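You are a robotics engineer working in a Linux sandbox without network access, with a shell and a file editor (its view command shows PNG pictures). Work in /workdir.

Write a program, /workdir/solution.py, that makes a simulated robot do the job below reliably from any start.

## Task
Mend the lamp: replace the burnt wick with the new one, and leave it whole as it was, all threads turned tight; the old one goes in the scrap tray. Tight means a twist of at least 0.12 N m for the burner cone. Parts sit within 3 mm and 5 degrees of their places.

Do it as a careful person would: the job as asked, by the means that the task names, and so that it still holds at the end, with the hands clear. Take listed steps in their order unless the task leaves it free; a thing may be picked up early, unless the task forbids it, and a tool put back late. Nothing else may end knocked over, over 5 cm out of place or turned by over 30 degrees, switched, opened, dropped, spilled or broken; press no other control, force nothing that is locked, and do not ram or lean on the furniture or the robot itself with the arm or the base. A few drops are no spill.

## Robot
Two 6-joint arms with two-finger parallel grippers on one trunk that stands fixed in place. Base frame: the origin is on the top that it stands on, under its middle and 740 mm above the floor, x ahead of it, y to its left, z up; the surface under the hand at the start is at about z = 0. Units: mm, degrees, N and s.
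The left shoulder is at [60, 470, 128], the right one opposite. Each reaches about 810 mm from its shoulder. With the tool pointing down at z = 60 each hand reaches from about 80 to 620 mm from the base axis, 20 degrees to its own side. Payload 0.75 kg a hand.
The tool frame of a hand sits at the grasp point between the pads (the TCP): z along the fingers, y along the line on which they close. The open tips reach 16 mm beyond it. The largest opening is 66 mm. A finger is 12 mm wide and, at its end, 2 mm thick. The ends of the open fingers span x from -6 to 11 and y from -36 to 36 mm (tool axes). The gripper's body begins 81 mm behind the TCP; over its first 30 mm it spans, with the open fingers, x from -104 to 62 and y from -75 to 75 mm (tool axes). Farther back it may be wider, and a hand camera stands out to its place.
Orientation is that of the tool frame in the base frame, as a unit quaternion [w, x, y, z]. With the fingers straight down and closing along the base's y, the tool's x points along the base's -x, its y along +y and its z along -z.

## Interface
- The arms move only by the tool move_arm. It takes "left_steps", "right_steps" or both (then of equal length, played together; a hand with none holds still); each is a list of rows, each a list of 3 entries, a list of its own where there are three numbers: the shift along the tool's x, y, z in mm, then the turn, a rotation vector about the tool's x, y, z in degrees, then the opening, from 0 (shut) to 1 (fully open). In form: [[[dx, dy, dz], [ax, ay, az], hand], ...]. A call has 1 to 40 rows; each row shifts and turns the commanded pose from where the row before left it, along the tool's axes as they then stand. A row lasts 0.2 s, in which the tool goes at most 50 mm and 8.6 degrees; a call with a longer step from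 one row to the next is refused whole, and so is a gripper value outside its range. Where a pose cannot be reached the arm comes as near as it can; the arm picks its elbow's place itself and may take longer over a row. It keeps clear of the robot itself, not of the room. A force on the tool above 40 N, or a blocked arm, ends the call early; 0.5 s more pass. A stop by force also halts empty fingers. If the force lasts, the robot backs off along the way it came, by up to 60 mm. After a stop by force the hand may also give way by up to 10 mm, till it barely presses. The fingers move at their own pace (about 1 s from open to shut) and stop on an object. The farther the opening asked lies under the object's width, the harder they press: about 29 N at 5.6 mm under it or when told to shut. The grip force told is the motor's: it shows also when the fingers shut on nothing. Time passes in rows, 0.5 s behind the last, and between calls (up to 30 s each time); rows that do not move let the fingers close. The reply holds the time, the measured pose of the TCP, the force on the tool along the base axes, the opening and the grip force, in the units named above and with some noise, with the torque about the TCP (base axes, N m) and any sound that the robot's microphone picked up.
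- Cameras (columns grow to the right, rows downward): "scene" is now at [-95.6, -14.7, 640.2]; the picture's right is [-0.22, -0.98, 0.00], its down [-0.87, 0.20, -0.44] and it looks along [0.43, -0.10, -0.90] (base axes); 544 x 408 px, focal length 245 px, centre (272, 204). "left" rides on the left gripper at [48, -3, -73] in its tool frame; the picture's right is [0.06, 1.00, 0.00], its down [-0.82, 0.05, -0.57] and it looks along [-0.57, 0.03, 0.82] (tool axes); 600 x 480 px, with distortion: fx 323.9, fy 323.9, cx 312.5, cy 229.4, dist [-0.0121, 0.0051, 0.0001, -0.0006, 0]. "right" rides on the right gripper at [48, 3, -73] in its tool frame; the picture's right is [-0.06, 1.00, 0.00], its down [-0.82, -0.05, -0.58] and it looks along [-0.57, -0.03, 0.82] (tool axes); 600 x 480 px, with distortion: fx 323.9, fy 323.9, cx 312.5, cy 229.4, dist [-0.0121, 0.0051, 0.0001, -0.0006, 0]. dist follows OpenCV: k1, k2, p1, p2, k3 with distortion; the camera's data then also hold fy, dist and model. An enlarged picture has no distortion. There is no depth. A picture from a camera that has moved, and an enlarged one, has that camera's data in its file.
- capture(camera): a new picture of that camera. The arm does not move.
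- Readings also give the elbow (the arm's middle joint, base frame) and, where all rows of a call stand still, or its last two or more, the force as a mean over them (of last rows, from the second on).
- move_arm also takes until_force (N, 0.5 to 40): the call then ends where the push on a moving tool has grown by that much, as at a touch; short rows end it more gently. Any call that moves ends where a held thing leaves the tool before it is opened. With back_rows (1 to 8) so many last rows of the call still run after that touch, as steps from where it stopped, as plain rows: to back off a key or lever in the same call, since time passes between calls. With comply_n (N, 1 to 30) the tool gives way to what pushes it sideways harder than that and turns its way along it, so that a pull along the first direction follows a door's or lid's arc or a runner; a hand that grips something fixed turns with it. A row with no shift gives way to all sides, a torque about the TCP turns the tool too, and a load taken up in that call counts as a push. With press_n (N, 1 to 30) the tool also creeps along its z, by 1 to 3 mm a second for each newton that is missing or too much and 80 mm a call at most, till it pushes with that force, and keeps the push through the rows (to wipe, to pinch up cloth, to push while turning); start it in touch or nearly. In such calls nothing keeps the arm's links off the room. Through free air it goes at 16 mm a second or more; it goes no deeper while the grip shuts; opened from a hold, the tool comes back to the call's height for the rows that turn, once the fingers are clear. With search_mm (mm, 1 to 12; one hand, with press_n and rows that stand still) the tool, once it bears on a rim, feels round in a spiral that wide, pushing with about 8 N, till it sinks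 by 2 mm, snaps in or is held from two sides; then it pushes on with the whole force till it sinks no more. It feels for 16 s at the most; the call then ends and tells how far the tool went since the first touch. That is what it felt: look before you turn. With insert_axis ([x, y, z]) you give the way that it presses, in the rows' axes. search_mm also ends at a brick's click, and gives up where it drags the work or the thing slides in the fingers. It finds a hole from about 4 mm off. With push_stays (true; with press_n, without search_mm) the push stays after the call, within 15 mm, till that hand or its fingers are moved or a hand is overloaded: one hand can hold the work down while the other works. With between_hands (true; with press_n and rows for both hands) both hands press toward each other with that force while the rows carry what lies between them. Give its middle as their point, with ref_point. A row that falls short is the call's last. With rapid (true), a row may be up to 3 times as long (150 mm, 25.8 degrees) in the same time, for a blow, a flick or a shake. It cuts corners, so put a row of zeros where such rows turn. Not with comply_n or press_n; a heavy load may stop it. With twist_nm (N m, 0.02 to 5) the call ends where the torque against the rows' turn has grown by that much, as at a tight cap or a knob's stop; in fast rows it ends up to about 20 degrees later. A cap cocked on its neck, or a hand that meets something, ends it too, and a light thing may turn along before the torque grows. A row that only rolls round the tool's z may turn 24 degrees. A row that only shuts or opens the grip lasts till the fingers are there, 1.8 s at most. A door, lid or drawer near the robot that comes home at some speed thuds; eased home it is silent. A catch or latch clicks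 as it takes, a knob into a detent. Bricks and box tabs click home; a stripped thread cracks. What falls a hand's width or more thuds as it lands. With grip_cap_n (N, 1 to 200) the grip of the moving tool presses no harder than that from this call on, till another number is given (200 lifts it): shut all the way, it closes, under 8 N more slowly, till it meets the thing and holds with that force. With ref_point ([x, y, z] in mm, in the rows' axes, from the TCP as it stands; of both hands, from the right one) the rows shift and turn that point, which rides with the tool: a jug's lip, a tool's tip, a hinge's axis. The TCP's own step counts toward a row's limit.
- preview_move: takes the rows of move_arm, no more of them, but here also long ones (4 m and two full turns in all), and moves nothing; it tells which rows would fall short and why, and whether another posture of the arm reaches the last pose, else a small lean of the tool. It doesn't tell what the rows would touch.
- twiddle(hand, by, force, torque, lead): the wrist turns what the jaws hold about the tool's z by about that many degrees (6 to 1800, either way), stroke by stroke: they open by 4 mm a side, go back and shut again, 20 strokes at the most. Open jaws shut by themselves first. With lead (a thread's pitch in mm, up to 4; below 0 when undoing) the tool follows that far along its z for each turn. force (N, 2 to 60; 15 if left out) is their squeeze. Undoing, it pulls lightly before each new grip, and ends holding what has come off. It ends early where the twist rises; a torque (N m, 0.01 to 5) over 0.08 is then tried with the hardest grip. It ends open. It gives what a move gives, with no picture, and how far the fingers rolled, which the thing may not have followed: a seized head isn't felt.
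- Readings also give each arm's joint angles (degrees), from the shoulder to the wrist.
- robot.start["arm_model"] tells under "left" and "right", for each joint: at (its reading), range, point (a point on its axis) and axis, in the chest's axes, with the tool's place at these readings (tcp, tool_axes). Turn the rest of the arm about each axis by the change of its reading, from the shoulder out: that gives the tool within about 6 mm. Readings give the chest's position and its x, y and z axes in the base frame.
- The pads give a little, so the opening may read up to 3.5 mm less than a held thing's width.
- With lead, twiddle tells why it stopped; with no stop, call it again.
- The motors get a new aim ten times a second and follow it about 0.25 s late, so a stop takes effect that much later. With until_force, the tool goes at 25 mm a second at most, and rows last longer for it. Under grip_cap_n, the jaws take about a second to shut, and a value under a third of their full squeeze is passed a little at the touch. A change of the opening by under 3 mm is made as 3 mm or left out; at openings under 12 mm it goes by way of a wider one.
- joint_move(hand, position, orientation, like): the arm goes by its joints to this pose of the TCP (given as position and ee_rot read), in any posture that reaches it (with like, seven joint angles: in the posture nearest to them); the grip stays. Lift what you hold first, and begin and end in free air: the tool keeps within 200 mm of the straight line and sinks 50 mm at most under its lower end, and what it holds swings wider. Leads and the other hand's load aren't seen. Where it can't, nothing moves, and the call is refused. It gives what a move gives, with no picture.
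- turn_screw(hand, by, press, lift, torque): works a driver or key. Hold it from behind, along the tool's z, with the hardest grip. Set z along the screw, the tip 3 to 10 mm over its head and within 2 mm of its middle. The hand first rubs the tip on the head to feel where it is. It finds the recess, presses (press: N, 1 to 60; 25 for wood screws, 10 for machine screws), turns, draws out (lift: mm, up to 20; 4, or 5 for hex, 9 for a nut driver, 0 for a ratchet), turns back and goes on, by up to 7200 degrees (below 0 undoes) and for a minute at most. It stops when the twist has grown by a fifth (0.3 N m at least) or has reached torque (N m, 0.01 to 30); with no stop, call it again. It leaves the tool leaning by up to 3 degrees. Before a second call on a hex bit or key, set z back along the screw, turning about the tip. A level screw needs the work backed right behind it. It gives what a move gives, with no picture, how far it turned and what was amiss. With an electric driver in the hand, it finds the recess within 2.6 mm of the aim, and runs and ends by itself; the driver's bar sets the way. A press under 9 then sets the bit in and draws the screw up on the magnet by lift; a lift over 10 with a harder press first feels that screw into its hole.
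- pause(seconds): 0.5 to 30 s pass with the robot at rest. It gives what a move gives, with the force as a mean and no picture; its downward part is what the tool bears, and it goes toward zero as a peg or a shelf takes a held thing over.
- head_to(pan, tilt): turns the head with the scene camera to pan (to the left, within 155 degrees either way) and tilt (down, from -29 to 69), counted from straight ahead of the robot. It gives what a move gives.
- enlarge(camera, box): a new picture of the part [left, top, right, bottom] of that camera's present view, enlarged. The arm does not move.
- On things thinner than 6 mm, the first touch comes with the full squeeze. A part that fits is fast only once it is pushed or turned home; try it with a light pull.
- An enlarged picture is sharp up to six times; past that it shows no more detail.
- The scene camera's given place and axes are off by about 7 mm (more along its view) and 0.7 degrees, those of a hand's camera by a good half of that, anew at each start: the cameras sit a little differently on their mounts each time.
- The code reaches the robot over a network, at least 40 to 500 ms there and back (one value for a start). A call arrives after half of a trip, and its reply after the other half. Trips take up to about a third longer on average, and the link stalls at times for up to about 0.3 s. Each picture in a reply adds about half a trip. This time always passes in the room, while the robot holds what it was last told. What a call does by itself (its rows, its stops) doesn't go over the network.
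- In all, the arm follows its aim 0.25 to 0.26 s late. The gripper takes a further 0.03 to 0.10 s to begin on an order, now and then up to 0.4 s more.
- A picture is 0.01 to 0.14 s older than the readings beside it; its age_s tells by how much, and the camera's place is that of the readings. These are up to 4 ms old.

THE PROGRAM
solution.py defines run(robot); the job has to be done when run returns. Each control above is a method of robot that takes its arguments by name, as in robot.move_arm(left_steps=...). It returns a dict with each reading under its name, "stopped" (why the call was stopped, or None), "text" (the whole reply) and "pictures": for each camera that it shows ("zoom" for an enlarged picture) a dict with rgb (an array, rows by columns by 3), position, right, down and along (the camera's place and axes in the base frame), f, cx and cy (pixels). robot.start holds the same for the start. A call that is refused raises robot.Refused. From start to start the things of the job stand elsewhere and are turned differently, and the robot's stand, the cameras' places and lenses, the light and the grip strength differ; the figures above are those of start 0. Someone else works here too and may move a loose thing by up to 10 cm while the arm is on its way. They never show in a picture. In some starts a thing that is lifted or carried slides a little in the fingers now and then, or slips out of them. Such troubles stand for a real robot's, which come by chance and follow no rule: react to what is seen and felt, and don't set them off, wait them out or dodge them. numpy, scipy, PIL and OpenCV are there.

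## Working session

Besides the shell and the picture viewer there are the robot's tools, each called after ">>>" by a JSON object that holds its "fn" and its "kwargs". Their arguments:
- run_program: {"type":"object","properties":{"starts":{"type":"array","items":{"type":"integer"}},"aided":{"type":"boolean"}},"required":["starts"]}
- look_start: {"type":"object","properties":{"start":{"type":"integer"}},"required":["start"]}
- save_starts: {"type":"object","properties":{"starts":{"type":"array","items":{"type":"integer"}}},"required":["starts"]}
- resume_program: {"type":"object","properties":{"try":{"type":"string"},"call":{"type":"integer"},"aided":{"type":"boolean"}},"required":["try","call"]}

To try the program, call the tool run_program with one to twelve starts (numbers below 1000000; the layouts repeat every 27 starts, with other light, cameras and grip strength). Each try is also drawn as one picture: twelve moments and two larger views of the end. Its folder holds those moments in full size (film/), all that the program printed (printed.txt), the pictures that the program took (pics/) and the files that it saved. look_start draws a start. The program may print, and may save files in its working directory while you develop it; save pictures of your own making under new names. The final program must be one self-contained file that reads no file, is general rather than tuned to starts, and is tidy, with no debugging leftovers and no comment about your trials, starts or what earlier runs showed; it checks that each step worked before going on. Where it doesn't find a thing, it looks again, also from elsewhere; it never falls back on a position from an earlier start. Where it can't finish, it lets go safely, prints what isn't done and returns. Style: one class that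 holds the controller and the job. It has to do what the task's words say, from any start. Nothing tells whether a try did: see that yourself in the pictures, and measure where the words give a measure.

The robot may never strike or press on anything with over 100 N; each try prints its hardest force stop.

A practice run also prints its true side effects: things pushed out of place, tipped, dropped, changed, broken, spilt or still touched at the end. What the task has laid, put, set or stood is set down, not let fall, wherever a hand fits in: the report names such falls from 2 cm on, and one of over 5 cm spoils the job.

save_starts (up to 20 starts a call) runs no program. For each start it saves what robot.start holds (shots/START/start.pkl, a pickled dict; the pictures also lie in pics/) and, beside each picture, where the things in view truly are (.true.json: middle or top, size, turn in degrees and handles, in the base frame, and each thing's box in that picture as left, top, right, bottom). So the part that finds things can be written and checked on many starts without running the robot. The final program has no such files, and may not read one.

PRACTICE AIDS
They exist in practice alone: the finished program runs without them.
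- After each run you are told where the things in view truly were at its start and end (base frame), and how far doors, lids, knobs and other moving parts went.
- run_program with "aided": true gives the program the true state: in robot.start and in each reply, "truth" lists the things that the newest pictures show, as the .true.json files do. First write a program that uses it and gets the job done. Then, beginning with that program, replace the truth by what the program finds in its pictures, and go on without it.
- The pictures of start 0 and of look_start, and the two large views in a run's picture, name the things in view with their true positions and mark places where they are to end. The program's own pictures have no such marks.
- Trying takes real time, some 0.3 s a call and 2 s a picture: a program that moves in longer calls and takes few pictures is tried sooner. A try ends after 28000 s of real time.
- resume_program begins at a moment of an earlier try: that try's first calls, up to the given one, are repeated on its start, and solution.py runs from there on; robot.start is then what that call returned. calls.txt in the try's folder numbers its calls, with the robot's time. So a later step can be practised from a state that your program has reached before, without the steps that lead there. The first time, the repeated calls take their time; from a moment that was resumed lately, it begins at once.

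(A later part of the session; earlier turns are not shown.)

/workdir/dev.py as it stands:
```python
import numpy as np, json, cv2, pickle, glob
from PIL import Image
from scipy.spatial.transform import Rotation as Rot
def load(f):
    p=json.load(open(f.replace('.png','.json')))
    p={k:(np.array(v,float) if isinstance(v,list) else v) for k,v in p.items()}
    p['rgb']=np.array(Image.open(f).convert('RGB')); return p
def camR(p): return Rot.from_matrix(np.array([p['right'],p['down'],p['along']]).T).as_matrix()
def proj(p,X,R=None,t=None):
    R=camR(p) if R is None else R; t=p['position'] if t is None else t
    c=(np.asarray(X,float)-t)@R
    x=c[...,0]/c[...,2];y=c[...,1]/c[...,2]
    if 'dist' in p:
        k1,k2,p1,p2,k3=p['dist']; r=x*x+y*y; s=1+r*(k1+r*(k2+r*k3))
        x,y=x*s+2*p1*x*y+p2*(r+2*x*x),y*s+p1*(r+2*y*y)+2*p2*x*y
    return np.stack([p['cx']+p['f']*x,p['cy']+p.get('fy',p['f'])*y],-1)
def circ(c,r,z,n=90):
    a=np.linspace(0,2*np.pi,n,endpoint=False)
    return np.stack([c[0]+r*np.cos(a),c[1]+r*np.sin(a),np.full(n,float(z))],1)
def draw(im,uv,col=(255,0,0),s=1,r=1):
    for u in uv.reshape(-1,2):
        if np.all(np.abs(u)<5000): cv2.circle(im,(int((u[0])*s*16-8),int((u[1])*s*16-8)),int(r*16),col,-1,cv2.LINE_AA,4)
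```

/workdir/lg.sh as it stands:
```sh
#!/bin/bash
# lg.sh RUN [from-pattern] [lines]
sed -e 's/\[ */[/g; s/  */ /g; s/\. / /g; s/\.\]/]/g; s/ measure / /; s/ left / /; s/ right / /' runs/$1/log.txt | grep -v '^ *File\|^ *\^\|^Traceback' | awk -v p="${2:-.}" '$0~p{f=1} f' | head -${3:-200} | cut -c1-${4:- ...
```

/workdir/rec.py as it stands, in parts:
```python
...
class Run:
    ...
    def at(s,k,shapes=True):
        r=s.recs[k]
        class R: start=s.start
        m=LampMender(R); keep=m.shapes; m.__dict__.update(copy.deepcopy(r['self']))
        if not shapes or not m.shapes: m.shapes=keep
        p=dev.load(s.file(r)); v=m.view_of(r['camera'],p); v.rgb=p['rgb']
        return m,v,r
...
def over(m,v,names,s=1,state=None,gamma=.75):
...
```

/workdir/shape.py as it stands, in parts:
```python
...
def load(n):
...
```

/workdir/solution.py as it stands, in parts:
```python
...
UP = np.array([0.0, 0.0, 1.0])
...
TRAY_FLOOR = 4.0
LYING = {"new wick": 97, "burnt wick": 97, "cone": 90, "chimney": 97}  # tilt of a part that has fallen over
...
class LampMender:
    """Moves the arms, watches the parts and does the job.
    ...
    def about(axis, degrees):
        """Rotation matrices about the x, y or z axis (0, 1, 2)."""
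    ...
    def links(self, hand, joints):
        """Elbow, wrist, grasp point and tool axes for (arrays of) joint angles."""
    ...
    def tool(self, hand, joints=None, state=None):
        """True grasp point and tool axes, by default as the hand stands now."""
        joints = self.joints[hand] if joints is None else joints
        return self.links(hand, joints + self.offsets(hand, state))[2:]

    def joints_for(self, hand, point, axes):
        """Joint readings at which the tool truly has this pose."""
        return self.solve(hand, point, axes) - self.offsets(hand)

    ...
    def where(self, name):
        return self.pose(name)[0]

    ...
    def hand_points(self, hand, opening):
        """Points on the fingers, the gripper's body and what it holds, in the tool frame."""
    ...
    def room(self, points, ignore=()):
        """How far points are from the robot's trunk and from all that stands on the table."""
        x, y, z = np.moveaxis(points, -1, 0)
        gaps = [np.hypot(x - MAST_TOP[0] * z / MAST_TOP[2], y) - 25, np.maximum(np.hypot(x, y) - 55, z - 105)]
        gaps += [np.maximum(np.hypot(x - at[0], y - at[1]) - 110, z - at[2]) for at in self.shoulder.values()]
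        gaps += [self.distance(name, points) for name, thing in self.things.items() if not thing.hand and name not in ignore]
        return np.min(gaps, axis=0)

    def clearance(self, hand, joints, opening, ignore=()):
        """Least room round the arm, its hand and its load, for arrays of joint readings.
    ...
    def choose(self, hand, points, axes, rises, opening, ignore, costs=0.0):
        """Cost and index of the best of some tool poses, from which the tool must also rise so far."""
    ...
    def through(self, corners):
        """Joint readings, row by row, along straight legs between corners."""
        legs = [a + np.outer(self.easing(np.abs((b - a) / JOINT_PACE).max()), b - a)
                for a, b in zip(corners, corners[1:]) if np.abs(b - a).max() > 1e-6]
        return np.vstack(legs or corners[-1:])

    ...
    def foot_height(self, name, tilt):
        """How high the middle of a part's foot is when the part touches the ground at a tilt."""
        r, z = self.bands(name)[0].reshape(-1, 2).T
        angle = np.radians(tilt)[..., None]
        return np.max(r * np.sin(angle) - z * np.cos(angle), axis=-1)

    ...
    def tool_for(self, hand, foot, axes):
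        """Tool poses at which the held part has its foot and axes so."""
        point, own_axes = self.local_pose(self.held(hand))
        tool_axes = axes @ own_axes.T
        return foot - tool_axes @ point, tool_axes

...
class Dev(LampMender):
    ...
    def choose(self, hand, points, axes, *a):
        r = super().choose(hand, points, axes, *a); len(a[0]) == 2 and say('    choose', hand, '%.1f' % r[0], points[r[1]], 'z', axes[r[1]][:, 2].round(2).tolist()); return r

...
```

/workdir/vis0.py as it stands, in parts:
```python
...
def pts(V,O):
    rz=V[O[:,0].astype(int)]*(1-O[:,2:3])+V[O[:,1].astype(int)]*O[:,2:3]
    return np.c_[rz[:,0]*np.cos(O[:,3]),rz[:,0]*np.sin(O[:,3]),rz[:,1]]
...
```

```bash
cd /workdir && grep -n '!!' runs/024_start13/log.txt | cut -c1-260; ./lg.sh 024_start13 "new wick lamp" 100 150 | grep -v choose | awk 'NR>8' | head -75
```

```text
178:   !! call 179 move_arm | stopped in row 2 (left hand): the force on the tool passed its limit at 53 N (the readings are from after the stop); the commanded pose is now the measured one | left joints allow a turn about the tool's z of: [140.0, -200.0] stop
179:   !! call 181 move_arm | stopped in row 2 (left hand): the force on the tool passed its limit at 41 N (the readings are from after the stop); the commanded pose is now the measured one | left joints allow a turn about the tool's z of: [140.0, -200.0] stop
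296:   !! call 351 move_arm | stopped in row 30 (left hand): the torque grew by the amount asked; the commanded pose is now the measured one | left joints allow a turn about the tool's z of: [150.0, -190.0] stops so far: 2, the hardest at 53 N stopped in row 3
 c182 t362 move*5 tcp [107.6 62 64.4] err [0.4 -6.5 18.2] F [-0.6, 2.4, 24.9] Tz 0.18 w 36.0 q [-79 9 110 -8 49 29]
 c183 t362 shot 37 rec 92 new wick NO None [107.3 68.6 0 ] d[0 0 0] true [112 67] z0 tilt 0 yaw -1.0
 relax: F [-0.6, 2.4, 24.9] Tz 0.18 moved [0 0.5 -0.3]
 c185 t366 squeeze 21.5 tcp [107.7 62.5 64.1] F [0.0, -2.2, 24.4] Tz 0.01 w 8.0 q [-79 9 110 -7 49 29]
 c186 t368 move*1 tcp [108.6 66.8 85.7] err [0.8 4.3 -18.4] F [-1.8, 3.3, -6.2] Tz 0.07 w 8.0 q [-79 9 105 -7 59 29]
 c187 t372 travel tcp [145 94.1 217.3] err [0.5 1.1 -2.8] F [3.1, -12.7, 5.2] Tz -0.01 w 8.0 q [-76 -4 96 -1 76 -6]
 c188 t372 shot 38 rec 94 new wick ok m0.38 q0.41 s11 [144.4 94.5 152.4] d[-5.4 -0.3 2 ] inhand [13.8 -0.3 63.3] rot [-0.1 -6.4] true [144 98] z153 ti
 c189 t375 travel tcp [129.6 170.6 211.2] err [-1.9 0.1 0.8] F [2.3, -10.5, 3.9] Tz -0.03 w 8.0 q [-75 -15 108 -2 80 -4]
 c190 t375 shot 39 rec 96 lamp ok m0.69 q0.70 s3 [131.9 178.4 0 ] d[3.3 1 -0 ] true [134 180] z0 tilt 0 yaw -86.0
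 c192 t379 move*2 tcp [134.6 171.5 209.2] err [-0.2 0 -1.2] F [-1.7, 8.3, -5.2] Tz -0.05 w 8.0 q [-74 -14 108 -1 81 -4]
 c197 t385 move*5 tcp [134.6 172.3 190.2] err [-0.2 0.8 -0.2] F [1.7, 0.2, -6.4] Tz 0.0 w 8.0 q [-74 -14 112 -1 77 -4]
 c198 t385 shot 40 rec 98 lamp ok m0.71 q0.71 s0 [131.7 178.2 0 ] d[-0.2 -0.2 -0 ] true [134 180] z0 tilt 0 yaw -86.0
 c203 t392 move*5 tcp [133.7 171.5 185.6] err [-0.9 0.2 0.2] F [-0.2, -2.8, 4.2] Tz -0.02 w 8.0 q [-74 -14 112 -1 76 -4]
 c204 t394 feel 18.7 tcp [135.2 171.4 184.5] err [0.6 0.1 20.1] F [-0.4, -2.6, 5.4] Tz 0.02 w 8.0 q [-74 -14 113 -1 75 -4]
 c205 t395 feel 16.2 tcp [135.2 170.6 183.2] err [0.5 -0.7 18.9] F [1.7, -2.2, 8.7] Tz 0.0 w 8.0 q [-74 -13 113 -1 75 -4]
 c206 t396 feel 13.7 tcp [135.8 169.3 183.1] err [1.2 -2 18.8] F [2.2, -4.4, 11.8] Tz 0.03 w 8.0 q [-74 -14 113 -1 74 -4]
 relax: F [2.2, -4.4, 11.8] Tz 0.03 moved [0.6 0.2 0 ]
 c208 t400 move*1 tcp [134.7 171.7 212.5] err [0.1 0.4 2.1] F [-0.3, 0.8, -6.9] Tz 0.05 w 8.0 q [-74 -14 108 -1 80 -4]
 SEAT False
 c209 t403 travel tcp [150.9 93.8 219.5] err [2.4 1.2 -0.9] F [-2.3, 12.2, -5.3] Tz -0.04 w 8.0 q [-75 1 90 -1 84 -5]
 c210 t403 shot 41 rec 100 new wick ok m0.45 q0.48 s4 [147.3 103.2 154.7] d[2.5 -0.1 0.2] inhand [16.4 -0.5 63.4] rot [0.2 -3.3] true [152 104] z153 t
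 c211 t406 travel tcp [135.1 171.9 210.8] err [1.6 -0.9 -0.4] F [0.7, -1.2, 5.0] Tz -0.01 w 8.0 q [-74 -16 110 -1 77 -4]
 c212 t406 shot 42 rec 102 lamp ok m0.73 q0.73 s0 [131.7 178.2 0 ] d[0 0 -0] true [134 180] z0 tilt 0 yaw -86.0
 c217 t414 move*5 tcp [133.7 173 211 ] err [0.2 0.2 -0.2] F [-0.3, 0.0, 5.5] Tz 0.05 w 8.0 q [-75 -16 110 -0 77 -4]
 c222 t420 move*5 tcp [133.8 173.1 191.2] err [0.4 0.3 0 ] F [2.5, -4.3, -1.6] Tz 0.0 w 8.0 q [-75 -16 114 -0 73 -5]
 c223 t420 shot 43 rec 104 lamp ok m0.74 q0.74 s0 [131.7 178.2 0 ] d[0 0 0] true [134 180] z0 tilt 0 yaw -86.0
 c228 t428 move*5 tcp [132.7 172.4 185.7] err [-0.8 -0.5 -0.5] F [-0.6, -4.7, -5.6] Tz 0.01 w 8.0 q [-75 -16 115 -1 72 -5]
 c229 t429 feel 18.0 tcp [134.5 172.8 183.8] err [1 -0.1 18.6] F [1.5, -5.2, 10.8] Tz 0.06 w 8.0 q [-75 -16 115 -0 72 -5]
 c230 t430 feel 15.5 tcp [133.2 172.2 183.6] err [-0.2 -0.6 18.4] F [1.9, -3.0, 13.1] Tz -0.04 w 8.0 q [-75 -16 115 -0 72 -5]
 c231 t431 feel 13.0 tcp [133.4 171.1 183.3] err [-0.1 -1.8 18.1] F [2.0, -3.6, 16.3] Tz -0.02 w 8.0 q [-75 -16 115 -0 71 -5]
 relax: F [2.0, -3.6, 16.3] Tz -0.02 moved [0 0.4 -0.1]
 c233 t435 move*1 tcp [134.6 174.6 210 ] err [1.1 1.7 -1.2] F [0.2, -1.5, -8.0] Tz -0.01 w 8.0 q [-75 -16 111 -0 78 -5]
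 SEAT False
 c234 t438 travel tcp [145.4 93.5 221.8] err [-2.6 -0 0.5] F [-4.1, 10.1, -5.0] Tz 0.03 w 8.0 q [-75 -2 93 -1 80 -5]
 c235 t438 shot 44 rec 106 new wick ok m0.52 q0.54 s4 [141.1 102.5 155.9] d[3.7 0 0.1] inhand [20.1 -0.4 63.5] rot [0.2 0.4] true [147 103] z156 tilt 
 c236 t441 travel tcp [136.8 170.1 212 ] err [2.8 -1.5 -0.4] F [-0.3, -3.1, 4.7] Tz 0.0 w 8.0 q [-75 -18 112 1 74 -6]
 c237 t441 shot 45 rec 108 lamp ok m0.75 q0.75 s0 [131.7 178.2 0 ] d[-0 0 -0] true [134 180] z0 tilt 0 yaw -86.0
 c239 t445 move*2 tcp [133.7 172.2 213.2] err [-0.3 0.6 0.8] F [-2.1, 8.0, -6.1] Tz 0.02 w 8.0 q [-75 -19 113 0 74 -5]
 c244 t452 move*5 tcp [134.8 171.4 192 ] err [0.9 -0.2 -0.4] F [1.0, -9.6, 2.0] Tz 0.0 w 8.0 q [-75 -18 116 1 69 -5]
 c245 t452 shot 46 rec 110 lamp ok m0.75 q0.75 s0 [131.7 178.2 0 ] d[-0 -0 -0] true [134 180] z0 tilt 0 yaw -86.0
 c250 t458 move*5 tcp [133.6 170.9 188.5] err [-0.3 -0.7 1.2] F [-1.1, -1.3, -8.1] Tz 0.03 w 8.0 q [-75 -18 117 -0 69 -5]
 c251 t460 feel 19.7 tcp [135.2 171.8 185.7] err [1.3 0.3 19.3] F [3.9, -9.8, 3.7] Tz 0.0 w 8.0 q [-75 -18 117 0 68 -5]
 c252 t461 feel 17.2 tcp [132.9 171.7 183.7] err [-1.1 0.1 17.3] F [0.2, 0.5, 4.3] Tz -0.03 w 8.0 q [-75 -18 118 0 68 -5]
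 c253 t462 feel 14.6 tcp [133.5 171.5 181.4] err [-0.5 -0 15.1] F [-1.3, -0.5, 5.9] Tz 0.0 w 8.0 q [-75 -18 118 0 68 -5]
 c254 t463 feel 12.1 tcp [133.6 171.2 177.9] err [-0.3 -0.4 11.6] F [-0.8, 0.3, 5.0] Tz -0.05 w 8.0 q [-75 -18 118 0 67 -5]
 c255 t465 feel 9.6 tcp [133.5 171.3 176.2] err [-0.5 -0.3 9.8] F [0.5, 0.1, 4.8] Tz -0.01 w 8.0 q [-75 -18 119 0 66 -5]
 c256 t466 feel 7.1 tcp [133.7 171.7 173.2] err [-0.3 0.1 6.8] F [0.2, -1.9, 5.2] Tz 0.01 w 8.0 q [-75 -17 119 0 66 -5]
 c257 t467 feel 4.6 tcp [133.9 171.4 171.2] err [-0.1 -0.2 4.9] F [-0.6, -0.5, 6.5] Tz 0.01 w 8.0 q [-75 -17 120 0 65 -6]
 c258 t468 feel 2.1 tcp [133.7 172.3 168.9] err [-0.3 0.7 2.5] F [0.1, -1.1, 5.3] Tz 0.01 w 8.0 q [-75 -17 120 0 65 -6]
 c259 t469 feel -0.4 tcp [133.7 171.3 166.2] err [-0.3 -0.3 -0.1] F [0.1, 1.3, 9.5] Tz -0.03 w 8.0 q [-75 -17 120 0 64 -6]
 c260 t471 feel -2.9 tcp [133.8 170.7 166.2] err [-0.2 -0.8 -0.1] F [-0.3, 0.3, 12.9] Tz 0.0 w 8.0 q [-75 -17 120 0 64 -5]
 c261 t472 feel -5.4 tcp [133.9 170.7 165.3] err [-0 -0.9 -1.1] F [-0.1, -1.0, 14.4] Tz -0.03 w 8.0 q [-75 -17 121 0 64 -5]
 SEAT True
 relax: F [-0.1, -1.0, 14.4] Tz -0.03 moved [0.2 -0 -0.1]
 c264 t477 move*1 tcp [134.9 170.2 191.2] err [0.1 -0.2 -1.1] F [2.6, -1.6, -7.9] Tz 0.0 w 28.0 q [-75 -18 116 -0 69 -5]
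 c266 t480 shot 47 rec 113 lamp ok m0.75 q0.75 s0 [131.4 178.3 0 ] d[-0.2 0.1 0 ] true [134 180] z0 tilt 0 yaw -86.0
 c266 t480 shot 47 sits new wick True m0.53 q0.80 s3 d[-0 0.9 2.3 0.6 -0.2 0 ] true [134 180] z100 tilt 0 yaw 32.0 | true [134 180] z0 tilt 0 yaw -86.
===== c266 t480 cone lamp
 grasp 0.2 z [0.0, -0.0, -1.0] hover 40 lift 40
 c268 t485 travel tcp [223.4 -41.8 73 ] err [0.4 -1 -0.5] F [-8.1, 19.3, -2.7] Tz 0.03 w 66.0 q [-70 40 58 -2 83 10]
 c269 t485 shot 48 rec 115 cone ok m0.69 q0.70 s2 [224 -40.1 -0 ] d[1 0.6 -0 ] true [241 -35] z0 tilt 0 yaw -65.0
 c273 t491 move*4 tcp [222.7 -40.5 75 ] err [-1.3 -0.3 1.5] F [-4.9, 11.2, -4.6] Tz 0.05 w 66.0 q [-70 40 58 -2 82 11]
 c274 t491 shot 49 rec 117 cone ok m0.70 q0.70 s0 [224 -40.1 -0 ] d[-0 -0 -0] true [241 -35] z0 tilt 0 yaw -65.0
 c280 t501 move*5 tcp [221.7 -39.8 31 ] err [-2.3 0.4 -2.5] F [0.3, -0.7, -5.0] Tz 0.01 w 58.4 q [-70 42 63 -1 76 10]
 c281 t501 shot 50 rec 119 cone ok m0.53 q0.53 s1 [223.9 -39.9 -0 ] d[-0.1 0.2 -0 ] true [241 -35] z0 tilt 0 yaw -65.0
 relax: F [0.3, -0.7, -5.0] Tz 0.01 moved [-0 -0.4 0.4]
 c283 t504 squeeze 32.6 tcp [222.5 -39.2 32 ] F [-4.4, 7.8, 0.2] Tz 0.02 w 32.4 q [-70 42 63 -2 76 10]
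 c284 t506 move*1 tcp [224 -39.3 67 ] err [1.5 -0.1 -5 ] F [3.3, -7.6, -5.3] Tz -0.05 w 32.4 q [-70 40 59 -1 82 10]
 c285 t513 travel tcp [87.8 250.1 208.9] err [-1.9 3.4 2.9] F [-1.5, -1.5, 6.3] Tz 0.04 w 32.4 q [-80 -28 120 -2 86 -150]
 c286 t513 shot 51 rec 121 cone ok m0.50 q0.50 s1 [87.8 249.5 177.7] d[0.6 0.1 -0.8] inhand [-0.5 0.1 31.2] rot [-0.2 -1.2] true [90 250] z175 tilt 2 
 c287 t516 travel tcp [130.8 178 194.8] err [0.5 -0.6 -0.4] F [-3.0, 9.2, -5.3] Tz 0.0 w 32.4 q [-73 -12 109 -2 81 -144]
 c288 t516 shot 52 rec 123 lamp ok m0.66 q0.66 s1 [129.2 178.5 0 ] d[-0.8 0.3 0 ] true [134 180] z0 tilt 0 yaw -86.0
 c289 t518 move*1 tcp [129.7 178.8 195.1] err [0.3 -0.1 -0.1] F [0.8, -0.3, -7.3] Tz 0.0 w 32.4 q [-74 -12 109 -2 82 -144]
 c290 t520 move*1 tcp [129.8 179.3 160.9] err [0.4 0.4 -0.3] F [-1.3, -2.3, 5.3] Tz 0.03 w 32.4 q [-73 -11 115 -3 75 -144]
 c291 t520 shot 53 rec 125 lamp ok m0.72 q0.72 s1 [129.2 178.2 0 ] d[0 -0.3 -0 ] true [134 180] z0 tilt 0 yaw -86.0
```

```bash
cd /workdir && ./lg.sh 024_start13 "new wick lamp" 12 200 ; grep -n 'measure \(shade\|chimney\|cone\) ' runs/024_start13/log.txt | sed -e 's/\[ */[/g; s/  */ /g' | cut -c1-170 | head -8; ls runs/024_start13/pics | sed -n 36,42p
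```

```text
===== c170 t341 new wick lamp
 grasp 4.1 z [-0.04, -0.17, -0.98] hover 40 lift 40
 c172 t348 travel tcp [105.7 68.7 94.4] err [-1.9 0.4 8.2] F [-0.6, -1.1, 5.7] Tz -0.04 w 66.0 q [-78 6 108 -7 55 29]
 c173 t348 shot 35 rec 88 new wick ok m0.69 q0.70 s4 [107.3 68.6 0 ] d[-0.3 0.1 0 ] true [112 67] z0 tilt 0 yaw -1.0
 c175 t351 move*2 tcp [105.8 68 85.3] err [-1.4 -0.3 -1 ] F [1.9, -8.7, 1.4] Tz -0.08 w 66.0 q [-80 8 108 -7 55 28]
 c176 t351 shot 36 rec 90 new wick ok m0.70 q0.71 s1 [107.3 68.6 0 ] d[0 0.1 -0 ] true [112 67] z0 tilt 0 yaw -1.0
 !! call 179 move_arm | stopped in row 2 (left hand): the force on the tool passed its limit at 53 N (the readings are from after the stop); the commanded pose is now the measured one | joints allow a
 !! call 181 move_arm | stopped in row 2 (left hand): the force on the tool passed its limit at 41 N (the readings are from after the stop); the commanded pose is now the measured one | joints allow a
 c182 t362 move*5 tcp [107.6 62 64.4] err [0.4 -6.5 18.2] F [-0.6, 2.4, 24.9] Tz 0.18 w 36.0 q [-79 9 110 -8 49 29]
 c183 t362 shot 37 rec 92 new wick NO None [107.3 68.6 0 ] d[0 0 0] true [112 67] z0 tilt 0 yaw -1.0
 relax: F [-0.6, 2.4, 24.9] Tz 0.18 moved [0 0.5 -0.3]
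 c185 t366 squeeze 21.5 tcp [107.7 62.5 64.1] F [0.0, -2.2, 24.4] Tz 0.01 w 8.0 q [-79 9 110 -7 49 29]
58: c32 t82 shot 10 rec 47 left measure shade ok m0.68 q0.69 s1 [277.4 57.5 43.5] d[-0.1 0.1 -0.1] inhand [1. 0.1 78.8] rot [0. -0.2] true [295. 66.] z44 tilt 0 yaw -72.0
68: c44 t100 shot 11 rec 49 left measure shade ok m0.80 q0.80 s1 [281.9 61. -0. ] d[-0.1 0.5 -0. ] true [299. 70.] z0 tilt 0 yaw -72.0
82: c60 t127 shot 15 rec 57 left measure chimney ok m0.40 q0.41 s2 [201.2 336.8 45.5] d[-3.3 -0. 0.1] inhand [0.6 -0. 117.2] rot [0.2 -1.4] true [201. 343.] z46 tilt 2 ya
93: c73 t147 shot 16 rec 59 left measure chimney ok m0.49 q0.49 s1 [198.8 337.8 -0. ] d[-3.6 2.8 -0. ] true [200. 344.] z0 tilt 0 yaw -52.0
134: c131 t274 shot 27 rec 72 left measure cone ok m0.54 q0.54 s0 [219.3 -39.9 44.9] d[-0. 0. -0.3] inhand [0.2 0. 32. ] rot [-0. -1.] true [240. -33.] z45 tilt 0 yaw -65
144: c143 t292 shot 28 rec 74 left measure cone ok m0.71 q0.71 s0 [220. -41.2 -0. ] d[-0. 0.6 -0. ] true [241. -35.] z0 tilt 0 yaw -65.0
246: c269 t485 shot 48 rec 115 left measure cone ok m0.69 q0.70 s2 [224. -40.1 -0. ] d[1. 0.6 -0. ] true [241. -35.] z0 tilt 0 yaw -65.0
248: c274 t491 shot 49 rec 117 left measure cone ok m0.70 q0.70 s0 [224. -40.1 -0. ] d[-0. -0. -0.] true [241. -35.] z0 tilt 0 yaw -65.0
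075_left.png
090_left.json
090_left.png
095_left.json
095_left.png
097_left.json
097_left.png
```

```bash
cd /workdir && python3 - <<'EOF'
import pickle, numpy as np
import solution
np.set_printoptions(precision=2, suppress=True, linewidth=200)
d=pickle.load(open('runs/024_start13/log.pkl','rb'))
for i in range(175,187):
    n,kw,r=d['log'][i]
    print(i,n,len(kw.get('left_steps',[])), r['left_position'], r['left_contact_force'], r['left_ft_torque'], r['left_grip_width'], r['left_elbow'])
print(d['log'][179][2]['text'][:900])
EOF
ls runs/024_start13/pics | grep png | sed -n 36,42p; ls runs/024_start13/film
```

```text
175 move_arm 2 [112.9, 70.7, 92.4] [1.9, -8.7, 1.4] [0.34, 0.09, -0.08] 66.0 [78.1, 372.1, 417.0]
188_left.png
200_left.png
204_left.png
207_left.png
214_left.png
220_left.png
222_left.png
00_0s.png
01_20s.png
02_71s.png
03_111s.png
04_144s.png
05_186s.png
06_245s.png
07_310s.png
08_388s.png
09_533s.png
10_665s.png
11_802s.pngTraceback (most recent call last):
  File "<stdin>", line 7, in <module>
KeyError: 'left_position'
```

```bash
cd /workdir && python3 - <<'EOF'
import pickle, numpy as np
import solution
np.set_printoptions(precision=2, suppress=True, linewidth=200)
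d=pickle.load(open('runs/024_start13/log.pkl','rb'))
for i in range(175,187):
    n,kw,r=d['log'][i]
    if 'left_position' in r: print(i,n,len(kw.get('left_steps',[])), r['left_position'], r['left_contact_force'], r['left_ft_torque'], r['left_grip_width'], r['left_elbow'])
EOF
ls runs/024_start13/pics | grep png | sed -n 30,38p | tr '\n' ' '
```

```text
175 move_arm 2 [112.9, 70.7, 92.4] [1.9, -8.7, 1.4] [0.34, 0.09, -0.08] 66.0 [78.1, 372.1, 417.0]
177 move_arm 3 [112.7, 71.0, 92.3] [1.6, -6.4, -0.9] [0.04, -0.01, 0.0] 36.0 [78.1, 372.9, 417.0]
178 move_arm 8 [115.7, 63.0, 70.8] [-0.2, -9.3, 32.4] [2.31, -0.57, 0.03] 36.0 [80.1, 362.0, 414.0]
179 move_arm 2 [115.8, 63.6, 71.5] [-0.8, 6.6, 4.0] [0.14, -0.18, 0.09] 36.0 [79.9, 363.1, 413.9]
180 move_arm 2 [115.2, 63.1, 70.8] [-1.0, -8.3, 30.2] [2.18, -0.54, 0.14] 36.0 [79.9, 363.1, 413.9]
181 move_arm 2 [115.3, 63.2, 72.1] [0.7, 4.0, 5.9] [0.31, -0.24, 0.13] 36.0 [79.8, 365.1, 414.0]
182 move_arm 2 [115.6, 64.3, 71.3] [-0.6, 2.4, 24.9] [0.9, -0.45, 0.18] 36.0 [79.9, 364.1, 413.9]
184 move_arm 2 [115.6, 64.8, 71.0] [0.1, -2.2, 24.2] [1.78, -0.32, 0.0] 36.0 [79.9, 364.1, 413.9]
185 move_arm 3 [115.7, 64.8, 71.0] [0.0, -2.2, 24.4] [1.72, -0.21, 0.01] 8.0 [79.9, 364.1, 413.9]
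186 move_arm 7 [115.5, 69.4, 92.8] [-1.8, 3.3, -6.2] [-0.37, -0.06, 0.07] 8.0 [80.1, 365.2, 414.0]
157_left.png 170_left.png 174_left.png 176_left.png 181_left.png 187_left.png 188_left.png 200_left.png 204_left.png 
```

```bash
cd /workdir && cat rec.py | head -40; cat > t5.py <<'EOF'
import pickle, numpy as np, solution
from solution import *
d=pickle.load(open('runs/024_start21/log.pkl','rb'))
base=d['points']['burntwick>tray'][1]
m=LampMender.__new__(LampMender); m.__dict__.update(base)
r=d['records'][85]; print(r['what'], r['call'])
m.__dict__.update(r['self'])
hand='left'
print(m.tool(hand)[0], m.where('tray'), m.clearance(hand,m.joints[hand],11))
EOF
python3 t5.py
```

```text
from core import *
import dev,pickle,glob,copy
from vis0 import tile
np.set_printoptions(precision=2,suppress=True,linewidth=190)
class Run:
    def __init__(s,name):
        s.d='runs/'+name; s.L=pickle.load(open(s.d+'/log.pkl','rb')); s.recs=s.L['records']
        fs=sorted(glob.glob(s.d+'/pics/*.png')); first=[f for f in fs if '/000_' in f]; s.first=first; n=sum(bool(x[2].get('pictures')) for x in s.L['log'][1:]); s.fs=[None]+[f for f in fs if f not in first][-n:]
        s.start=pickle.load(open('shots/0/start.pkl','rb'))
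    def file(s,r):
        return s.fs[r['shot']] if r['shot'] else s.d+'/pics/000_%s.png'%r['camera']
    def at(s,k,shapes=True):
        r=s.recs[k]
        class R: start=s.start
        m=LampMender(R); keep=m.shapes; m.__dict__.update(copy.deepcopy(r['self']))
        if not shapes or not m.shapes: m.shapes=keep
        p=dev.load(s.file(r)); v=m.view_of(r['camera'],p); v.rgb=p['rgb']
        return m,v,r
    def shot(s,n,**k):
        return s.at([i for i,r in enumerate(s.recs) if r['shot']==n][0],**k)
def over(m,v,names,s=1,state=None,gamma=.75):
    im=(255*(v.rgb/255.)**gamma).astype(np.uint8)
    if s!=1: im=cv2.resize(im,None,fx=s,fy=s,interpolation=cv2.INTER_CUBIC)
    for n in names:
        e=m.outline(v,n)
        if not len(e.points): continue
        uv=m.project(v,n,e.points,state)+.5; g=e.steps.any(1); dev.draw(im,uv[g],s=s,r=.8); dev.draw(im,uv[~g],(0,255,0),s=s,r=.8)
    return im
snap 173
[338.7  17.3  84.9] [  -7.6 -156.9    0. ] 38.99176693572926
```

```bash
cd /workdir && ./lg.sh 024_start14 "burnt wick tray" 60 170 | grep -v 'feel\|relax'
```

```text
===== c144 t298 burnt wick tray
 grasp 0.0 z [-0.0, -0.0, -1.0] hover 40 lift 46
 c146 t305 travel tcp [71.9 148.7 190.6] err [-3.5 2.3 4.6] F [1.1, -2.1, 5.7] Tz 0.0 w 65.7 q [-86 -8 107 -1 79 6]
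 c147 t305 shot 29 rec 76 lamp ok m0.68 q0.69 s4 [75.7 150.2 0 ] d[0.2 1.8 0 ] true [84 154] z0 tilt 0 yaw -84.0
 c149 t309 move*2 tcp [75.4 147.3 186.3] err [-0.3 -0.9 0.3] F [0.3, 7.6, -0.6] Tz -0.01 w 65.7 q [-85 -8 107 -2 80 6]
 c150 t309 shot 30 rec 78 lamp ok m0.69 q0.69 s0 [75.8 150.1 0 ] d[0.1 -0.1 0 ] true [84 154] z0 tilt 0 yaw -84.0
 c156 t319 move*5 tcp [76.5 147.6 147.2] err [0.7 -0.5 1.2] F [-1.5, 9.2, -6.0] Tz 0.02 w 35.6 q [-85 -6 112 -2 72 7]
 c157 t319 shot 31 rec 80 lamp ok m0.65 q0.66 s3 [75.8 149.7 0 ] d[0 -0.4 0 ] true [84 154] z0 tilt 0 yaw -84.0
 c159 t323 squeeze 19.7 tcp [76.7 146.8 148.1] F [-0.1, -0.8, 0.2] Tz 0.02 w 10.9 q [-85 -6 112 -2 72 7]
 c160 t326 move*1 tcp [77.4 147.3 195.2] err [0.8 0.5 1.2] F [0.6, 0.7, -7.3] Tz 0.01 w 10.9 q [-85 -7 105 -1 82 6]
 choose 0.4 [244.7 -184.4 46.1] z [0.16, -0.6, -0.78]
 c161 t329 travel tcp [215.6 -86 155.2] err [-2.5 -0.8 -1.9] F [-3.3, 11.6, -1.3] Tz -0.03 w 10.9 q [-72 24 75 -3 51 4]
 c162 t329 shot 32 rec 82 burnt wick ok m0.55 q0.80 s0 [220.4 -106.1 111.8] d[0.1 -0.1 -0 ] inhand [3.6 -0.1 48 ] rot [-0.1 0 ] true [230 -87] z110 tilt 30 yaw -67.0
 c163 t329 shot 33 rec 84 tray NO m0.05 q0.16 s35 [246 -189.5 0 ] d[0 0 0] true [230 -193] z0 tilt 0 yaw -122.0
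 #### recover tray
 c164 t334 move*1 tcp [218.5 -84.8 295.4] err [3 1.2 0.2] F [-6.6, 21.8, -13.5] Tz -0.03 w 10.9 q [-72 28 41 -2 81 4]
 c166 t340 travel tcp [232.4 409.9 360 ] err [3.4 1.4 0 ] F [7.4, -3.3, 8.8] Tz -0.01 w 10.9 q [-17 -29 91 -3 116 5]
 c168 t345 travel tcp [141.4 -306.4 358.7] err [5.4 0.4 -1.3] F [-1.8, -5.4, -8.3] Tz -0.02 w 66.0 q [62 -27 91 1 117 -0]
 c170 t348 travel tcp [57.6 -292.8 361.5] err [-2.3 -2.9 1.5] F [1.1, 6.9, 7.2] Tz -0.07 w 66.0 q [89 -28 91 1 117 1]
 search tray 6s [(np.float64(1.06), [245.0, -188.0, 0.0]), (np.float64(1.06), [233.0, -192.0, -0.0]), (np.float64(0.91), [229.0, -217.0, 0.0]), (np.float64(0.82), [241.0,
 c172 t348 shot 34 rec 88 tray NO m0.43 q0.43 s2 [244.7 -188.1 0 ] d[0 0 0] true [230 -193] z0 tilt 0 yaw -122.0
 c172 t348 shot 35 rec 89 tray ok m0.74 q0.75 s1 [229.2 -198.9 0 ] d[-15.5 -10.9 0 ] true [230 -193] z0 tilt 0 yaw -122.0
 c172 t348 shot 36 rec 90 scene tray NO m0.39 q0.54 s50 [229.2 -198.9 0 ] d[0 0 0] true [230 -193] z0 tilt 0 yaw -122.0
 choose 0.5 [228 -193.8 46.1] z [0.16, -0.61, -0.78]
 c173 t358 travel tcp [232.9 -406.2 358.9] err [3.9 2.2 -1.1] F [-2.7, 0.0, -6.3] Tz -0.01 w 66.0 q [19 -27 90 1 117 1]
 c174 t364 travel tcp [196.4 -94.1 151.6] err [-4.8 0.6 -5.5] F [-5.2, 16.1, -2.9] Tz 0.03 w 10.9 q [-75 25 74 -1 51 2]
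 c175 t364 shot 37 rec 92 burnt wick ok m0.54 q0.78 s0 [201.5 -113.7 108.1] d[0 -0 -0.1] inhand [3.6 -0.1 47.9] rot [-0.1 0 ] true [212 -96] z105 tilt 29 yaw -68.0
 c176 t364 shot 38 rec 94 tray NO m0.22 q0.22 s2 [229.2 -198.9 0 ] d[0 0 0] true [230 -193] z0 tilt 0 yaw -122.0
 #### recover tray
 c177 t369 move*1 tcp [195.2 -94.9 290.8] err [-1.2 -0.9 -0.8] F [-5.7, 23.4, -12.8] Tz -0.03 w 10.9 q [-75 30 39 -1 82 3]
 c179 t375 travel tcp [228.1 410.8 358.1] err [-0.9 2.3 -1.9] F [6.0, -3.3, 8.3] Tz 0.07 w 10.9 q [-16 -30 92 -3 116 5]
 c181 t380 travel tcp [131 -308.3 361.2] err [-5 -1.5 1.2] F [3.1, 4.0, 1.8] Tz 0.05 w 66.0 q [64 -28 91 2 117 1]
 c183 t383 travel tcp [64.2 -286.7 359.3] err [4.3 3.2 -0.7] F [0.5, -6.0, -10.1] Tz -0.1 w 66.0 q [88 -27 90 0 117 0]
 search tray 5s [(np.float64(1.12), [230.0, -194.0, -0.0]), (np.float64(1.06), [245.0, -188.0, 0.0]), (np.float64(0.9), [228.0, -220.0, 0.0]), (np.float64(0.81), [239.0, 
 c185 t383 shot 39 rec 98 tray ok m0.73 q0.73 s0 [229.4 -197.2 0 ] d[-0.8 -3.6 0 ] true [230 -193] z0 tilt 0 yaw -122.0
 c185 t383 shot 40 rec 99 tray ok m0.74 q0.75 s1 [231.5 -198 0 ] d[2.1 -0.8 0 ] true [230 -193] z0 tilt 0 yaw -122.0
 c185 t383 shot 41 rec 100 scene tray NO m0.35 q0.41 s18 [231.5 -198 0 ] d[0 0 0] true [230 -193] z0 tilt 0 yaw -122.0
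 choose 0.5 [230.3 -193 46.1] z [0.16, -0.61, -0.78]
 c186 t393 travel tcp [224.7 -408.1 359.2] err [-4.3 0.2 -0.8] F [6.3, 4.5, 8.6] Tz 0.0 w 66.0 q [19 -28 91 2 118 1]
 c187 t398 travel tcp [205 -92.8 150.1] err [1.4 0.9 -7 ] F [-3.4, 9.0, -0.6] Tz 0.0 w 10.9 q [-74 26 73 -1 52 3]
 c188 t398 shot 42 rec 102 burnt wick ok m0.55 q0.79 s0 [210.2 -112.2 106.4] d[0 0 0] inhand [3.6 -0.1 47.9] rot [-0.1 0 ] true [220 -94] z104 tilt 29 yaw -68.0
 c189 t398 shot 43 rec 104 tray ok m0.35 q0.36 s2 [215.4 -197.2 -0 ] d[-16.1 0.9 -0 ] true [230 -193] z0 tilt 0 yaw -122.0
 choose 0.4 [214.3 -192.1 46.1] z [0.16, -0.61, -0.78]
 c190 t402 travel tcp [214.1 -190.8 101.8] err [-0.1 1.3 -4.3] F [-5.8, 22.6, -1.6] Tz -0.03 w 10.9 q [-76 45 52 0 44 -0]
 c191 t404 move*1 tcp [214.1 -190.9 55 ] err [-0.2 1.2 -1.1] F [-0.3, 3.1, 3.2] Tz -0.01 w 10.9 q [-75 47 56 -0 38 0]
 c202 t420 move*1 tcp [214.7 -192.4 84.7] err [-0.6 0.7 -9.5] F [0.2, 2.3, -7.2] Tz -0.02 w 28.1 q [-75 46 53 -1 42 -0]
 c204 t425 travel tcp [186.4 -92.6 161.4] err [-1.1 0.3 4.4] F [4.1, -18.8, 1.0] Tz 0.02 w 66.0 q [-76 24 75 -0 51 0]
 c205 t425 shot 44 rec 106 tray ok m0.51 q0.51 s0 [215.7 -198.5 -0 ] d[0.3 -1.3 -0 ] true [230 -193] z0 tilt 0 yaw -122.0
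 search burnt wick 1s [(np.float64(0.75), [222.0, -206.0, 15.0]), (np.float64(0.45), [211.0, -167.0, 15.0]), (np.float64(0.45), [210.0, -162.0, 4.0]), (np.float64(0.4), [
 in_tray True true [228 -174] z-1 tilt 97 yaw 44.0
```

```bash
cd /workdir && cat > t6.py <<'EOF'
from rec import *
R=Run('024_start14')
ims=[]
for k in (84,94):
    m,v,r=R.at(k); ims.append(over(m,v,['tray']))
cv2.imwrite('v.png',np.hstack(ims)[...,::-1])
EOF
python3 t6.py; cat > t5.py <<'EOF'
import pickle, numpy as np, solution
from solution import *
d=pickle.load(open('runs/024_start21/log.pkl','rb'))
base=d['points']['burntwick>tray'][1]
m=LampMender.__new__(LampMender); m.__dict__.update(base)
r=d['records'][84]
m.__dict__.update(r['self'])
hand='left'
m.state[m.slot['tray'][:2]]=(-7.6,-156.9)
print(m.tool(hand)[0], m.where('tray'), m.clearance(hand,m.joints[hand],11))
name='burnt wick'
yaw, spin, tilt = np.reshape(np.meshgrid(range(0, 360, 15), (0, 180), (30, 38, 70, LYING[name])), (3, -1))
axes = m.about(2, yaw) @ m.about(1, tilt) @ m.about(2, spin)
offsets = m.about(2, yaw) @ (-22, 0, TRAY_FLOOR) + np.outer(m.foot_height(name, tilt), UP)
points, tool_axes = m.tool_for(hand, m.where("tray") + offsets, axes)
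costs = 0.1 * np.maximum(38 - tilt, 0) + 100 * np.maximum(tool_axes[:, 2, 2] + 0.7, 0)
cost, index = m.choose(hand, points, tool_axes, (0, 60), 30, ("table", "tray"), costs)
goal=m.joints_for(hand,points[index]+60*UP,tool_axes[index]); print(cost,goal,m.joints[hand])
path=m.through([m.joints[hand],goal]); print(m.clearance(hand,path,11))
for j in path[::3]:
    el,wr,p,a=m.links(hand,j+m.offsets(hand)); pts=p+m.hand_points(hand,11)@a.T; r=m.room(pts); print(el,wr,p,pts[r.argmin()],r.min())
EOF
python3 t5.py
```

```text
[ 36.6 -98.9 176.7] [  -7.6 -156.9    0. ] 15.884743714380278
5.071997584957755 [ -84.    47.8   46.1  -37.3   70.6 -104.9] [-88.4  36.1  46.   -8.5  84.2  33.1]
[14.1 12.1  1.7  0.   6.1 15.9 25.5 37.9 41.4 40.8 36.1 28.  18.9 14.7 16.8 23.3 29.2 25.3 15.9 12.8]
[ 61.8 240.9 330.5] [ 64.2 -56.8 367.9] [ 35.6 -99.9 175. ] [ -3.8 -18.  246.4] 14.075145236592988
[ 64.6 234.9 323.5] [ 70.3 -63.7 351.8] [  27.9 -108.2  161.8] [-22.9 -20.5 237.8] 0.0012420488523154916
[ 67.8 228.5 315.4] [ 77.5 -70.8 333.5] [  19.9 -117.3  148. ] [-22.  -42.5 314.5] 25.46248755516484
[ 71.2 222.4 307. ] [ 84.7 -77.2 314.9] [  12.9 -126.3  135.1] [ 16.6 -44.9 201.4] 40.79012232107267
[ 74.7 216.6 298.5] [ 92.1 -82.9 296.1] [   6.9 -135.2  123.2] [  8.9 -23.  181.8] 18.863045192523067
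[ 78.4 211.2 289.8] [ 99.6 -87.8 277.1] [   2.2 -144.2  112.1] [ -7.2 -40.3 216.5] 23.282531518917942
[ 81.7 206.7 281.9] [106.3 -91.5 260. ] [  -0.7 -152.3  102.8] [ 61.9 -34.5 117.5] 15.891971958327204
```

View /workdir/v.png

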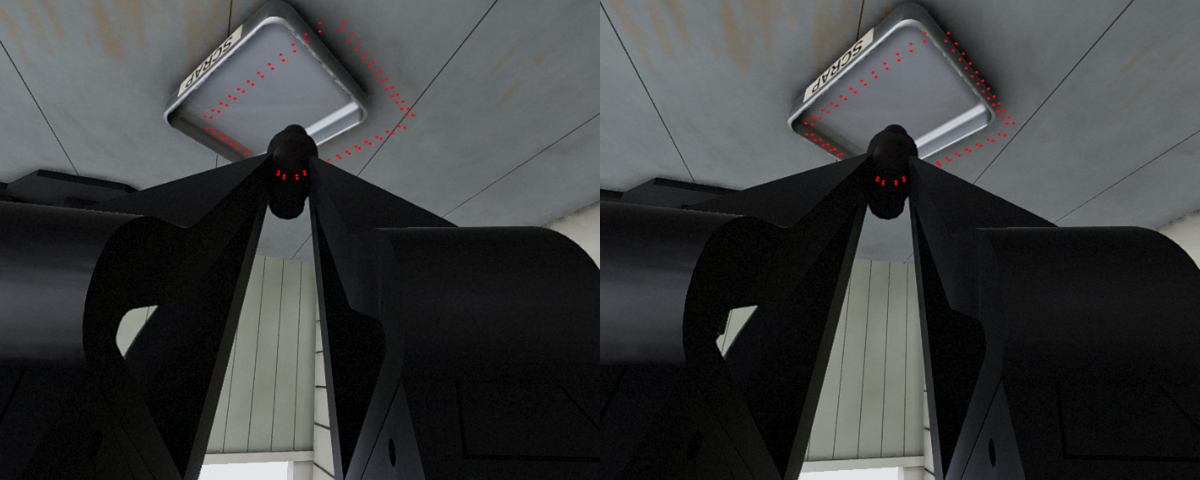

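```bash
cd /workdir && for r in runs/023_* runs/024_*; do echo -n "${r#runs/}: "; awk '/=====/{f=1} f' $r/log.txt | grep 'measure tray' | sed -e 's/\[ */[/g; s/  */ /g; s/\. / /g; s/\.\]/]/g' | awk '{match($0,/m[-0-9.]+ q[0-9.]+ s[0-9]+/); s=substr($0,RSTART,RLENGTH); match($0,/d\[[^]]*\]/); printf "%s %s %s | ", substr($7,1,1), s, substr($0,RSTART,RLENGTH)} END{print ""}' | cut -c1-150; done
```

```text
023_start0: l m0.49 q0.49 s1 d[-0.1 -0.1 -0 ] | l m0.54 q0.54 s0 d[-0 0.1 -0 ] | 
023_start1: r m0.48 q0.53 s0 d[0.1 0.1 -0 ] | r m0.63 q0.63 s0 d[0 0 -0] | 
023_start10: r m0.50 q0.50 s0 d[-0 -0.1 0 ] | r m0.49 q0.49 s0 d[-0 -0 0] | 
023_start12: l m0.44 q0.44 s0 d[0 0 -0] | l m0.51 q0.52 s0 d[-0 -0.1 -0 ] | 
023_start15: l m0.47 q0.47 s0 d[-0.1 -0.7 0 ] | l m0.51 q0.51 s0 d[-0 -0.1 -0 ] | 
023_start2: l m0.49 q0.49 s1 d[-16.8 -3.1 0 ] | l m0.53 q0.53 s1 d[0.1 -0.2 0 ] | 
023_start20: r m0.47 q0.51 s0 d[0.1 0 0 ] | r m0.55 q0.55 s0 d[-0 0 -0] | 
023_start24: l m0.53 q0.53 s0 d[-0 0.1 0 ] | l m0.59 q0.59 s0 d[-0 -0 0] | 
023_start3: l m0.43 q0.43 s1 d[0.1 0.1 -0 ] | l m0.47 q0.47 s0 d[-0 0 -0] | 
023_start4: l m0.55 q0.56 s4 d[-0.1 0 0 ] | l m0.65 q0.65 s1 d[-0 0 0] | 
023_start7: l m0.54 q0.54 s0 d[-0 0.1 0 ] | l m0.61 q0.61 s0 d[0 0 -0] | 
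023_start8: l m0.44 q0.44 s0 d[0 0 0] | l m0.54 q0.54 s0 d[0 -0 0] | 
024_start11: r m0.55 q0.55 s0 d[7.8 -3.8 0 ] | r m0.55 q0.55 s0 d[-0.8 -0.1 0 ] | 
024_start12: l m0.43 q0.43 s0 d[-0.1 0 -0 ] | l m0.51 q0.51 s0 d[-0.1 -0 -0 ] | 
024_start13: l m0.40 q0.41 s2 d[-16.6 -6.9 0 ] | l m0.52 q0.52 s0 d[0.1 -0.2 0 ] | 
024_start14: l m0.05 q0.16 s35 d[0 0 0] | r m0.43 q0.43 s2 d[0 0 0] | r m0.74 q0.75 s1 d[-15.5 -10.9 0 ] | s m0.39 q0.54 s50 d[0 0 0] | l m0.22 q0.22 s2 d[0 0 0] |
024_start16: r m0.54 q0.54 s0 d[-0.1 0 0 ] | r m0.59 q0.59 s0 d[-0 0 0] | 
024_start17: l m0.47 q0.47 s0 d[-0 0 -0] | l m0.47 q0.47 s0 d[0 -0.1 0 ] | 
024_start18: l m0.49 q0.50 s0 d[0.1 -0.2 -0 ] | l m0.51 q0.51 s0 d[-0 -0 0] | 
024_start19: l m0.46 q0.46 s0 d[0 -0 -0] | l m0.53 q0.53 s0 d[0 -0 -0] | 
024_start21: l m0.44 q0.45 s2 d[-14.9 -3.9 0 ] | 
024_start5: l m0.45 q0.45 s0 d[-0 -0 0] | l m0.45 q0.45 s0 d[0 -0.1 0 ] | 
024_start6: r m0.45 q0.46 s1 d[0 0 0] | r m0.53 q0.54 s0 d[0 0 0] | 
024_start9: l m0.53 q0.53 s0 d[-0.1 0.3 -0 ] | l m0.60 q0.60 s1 d[-0 0 -0] | 
```

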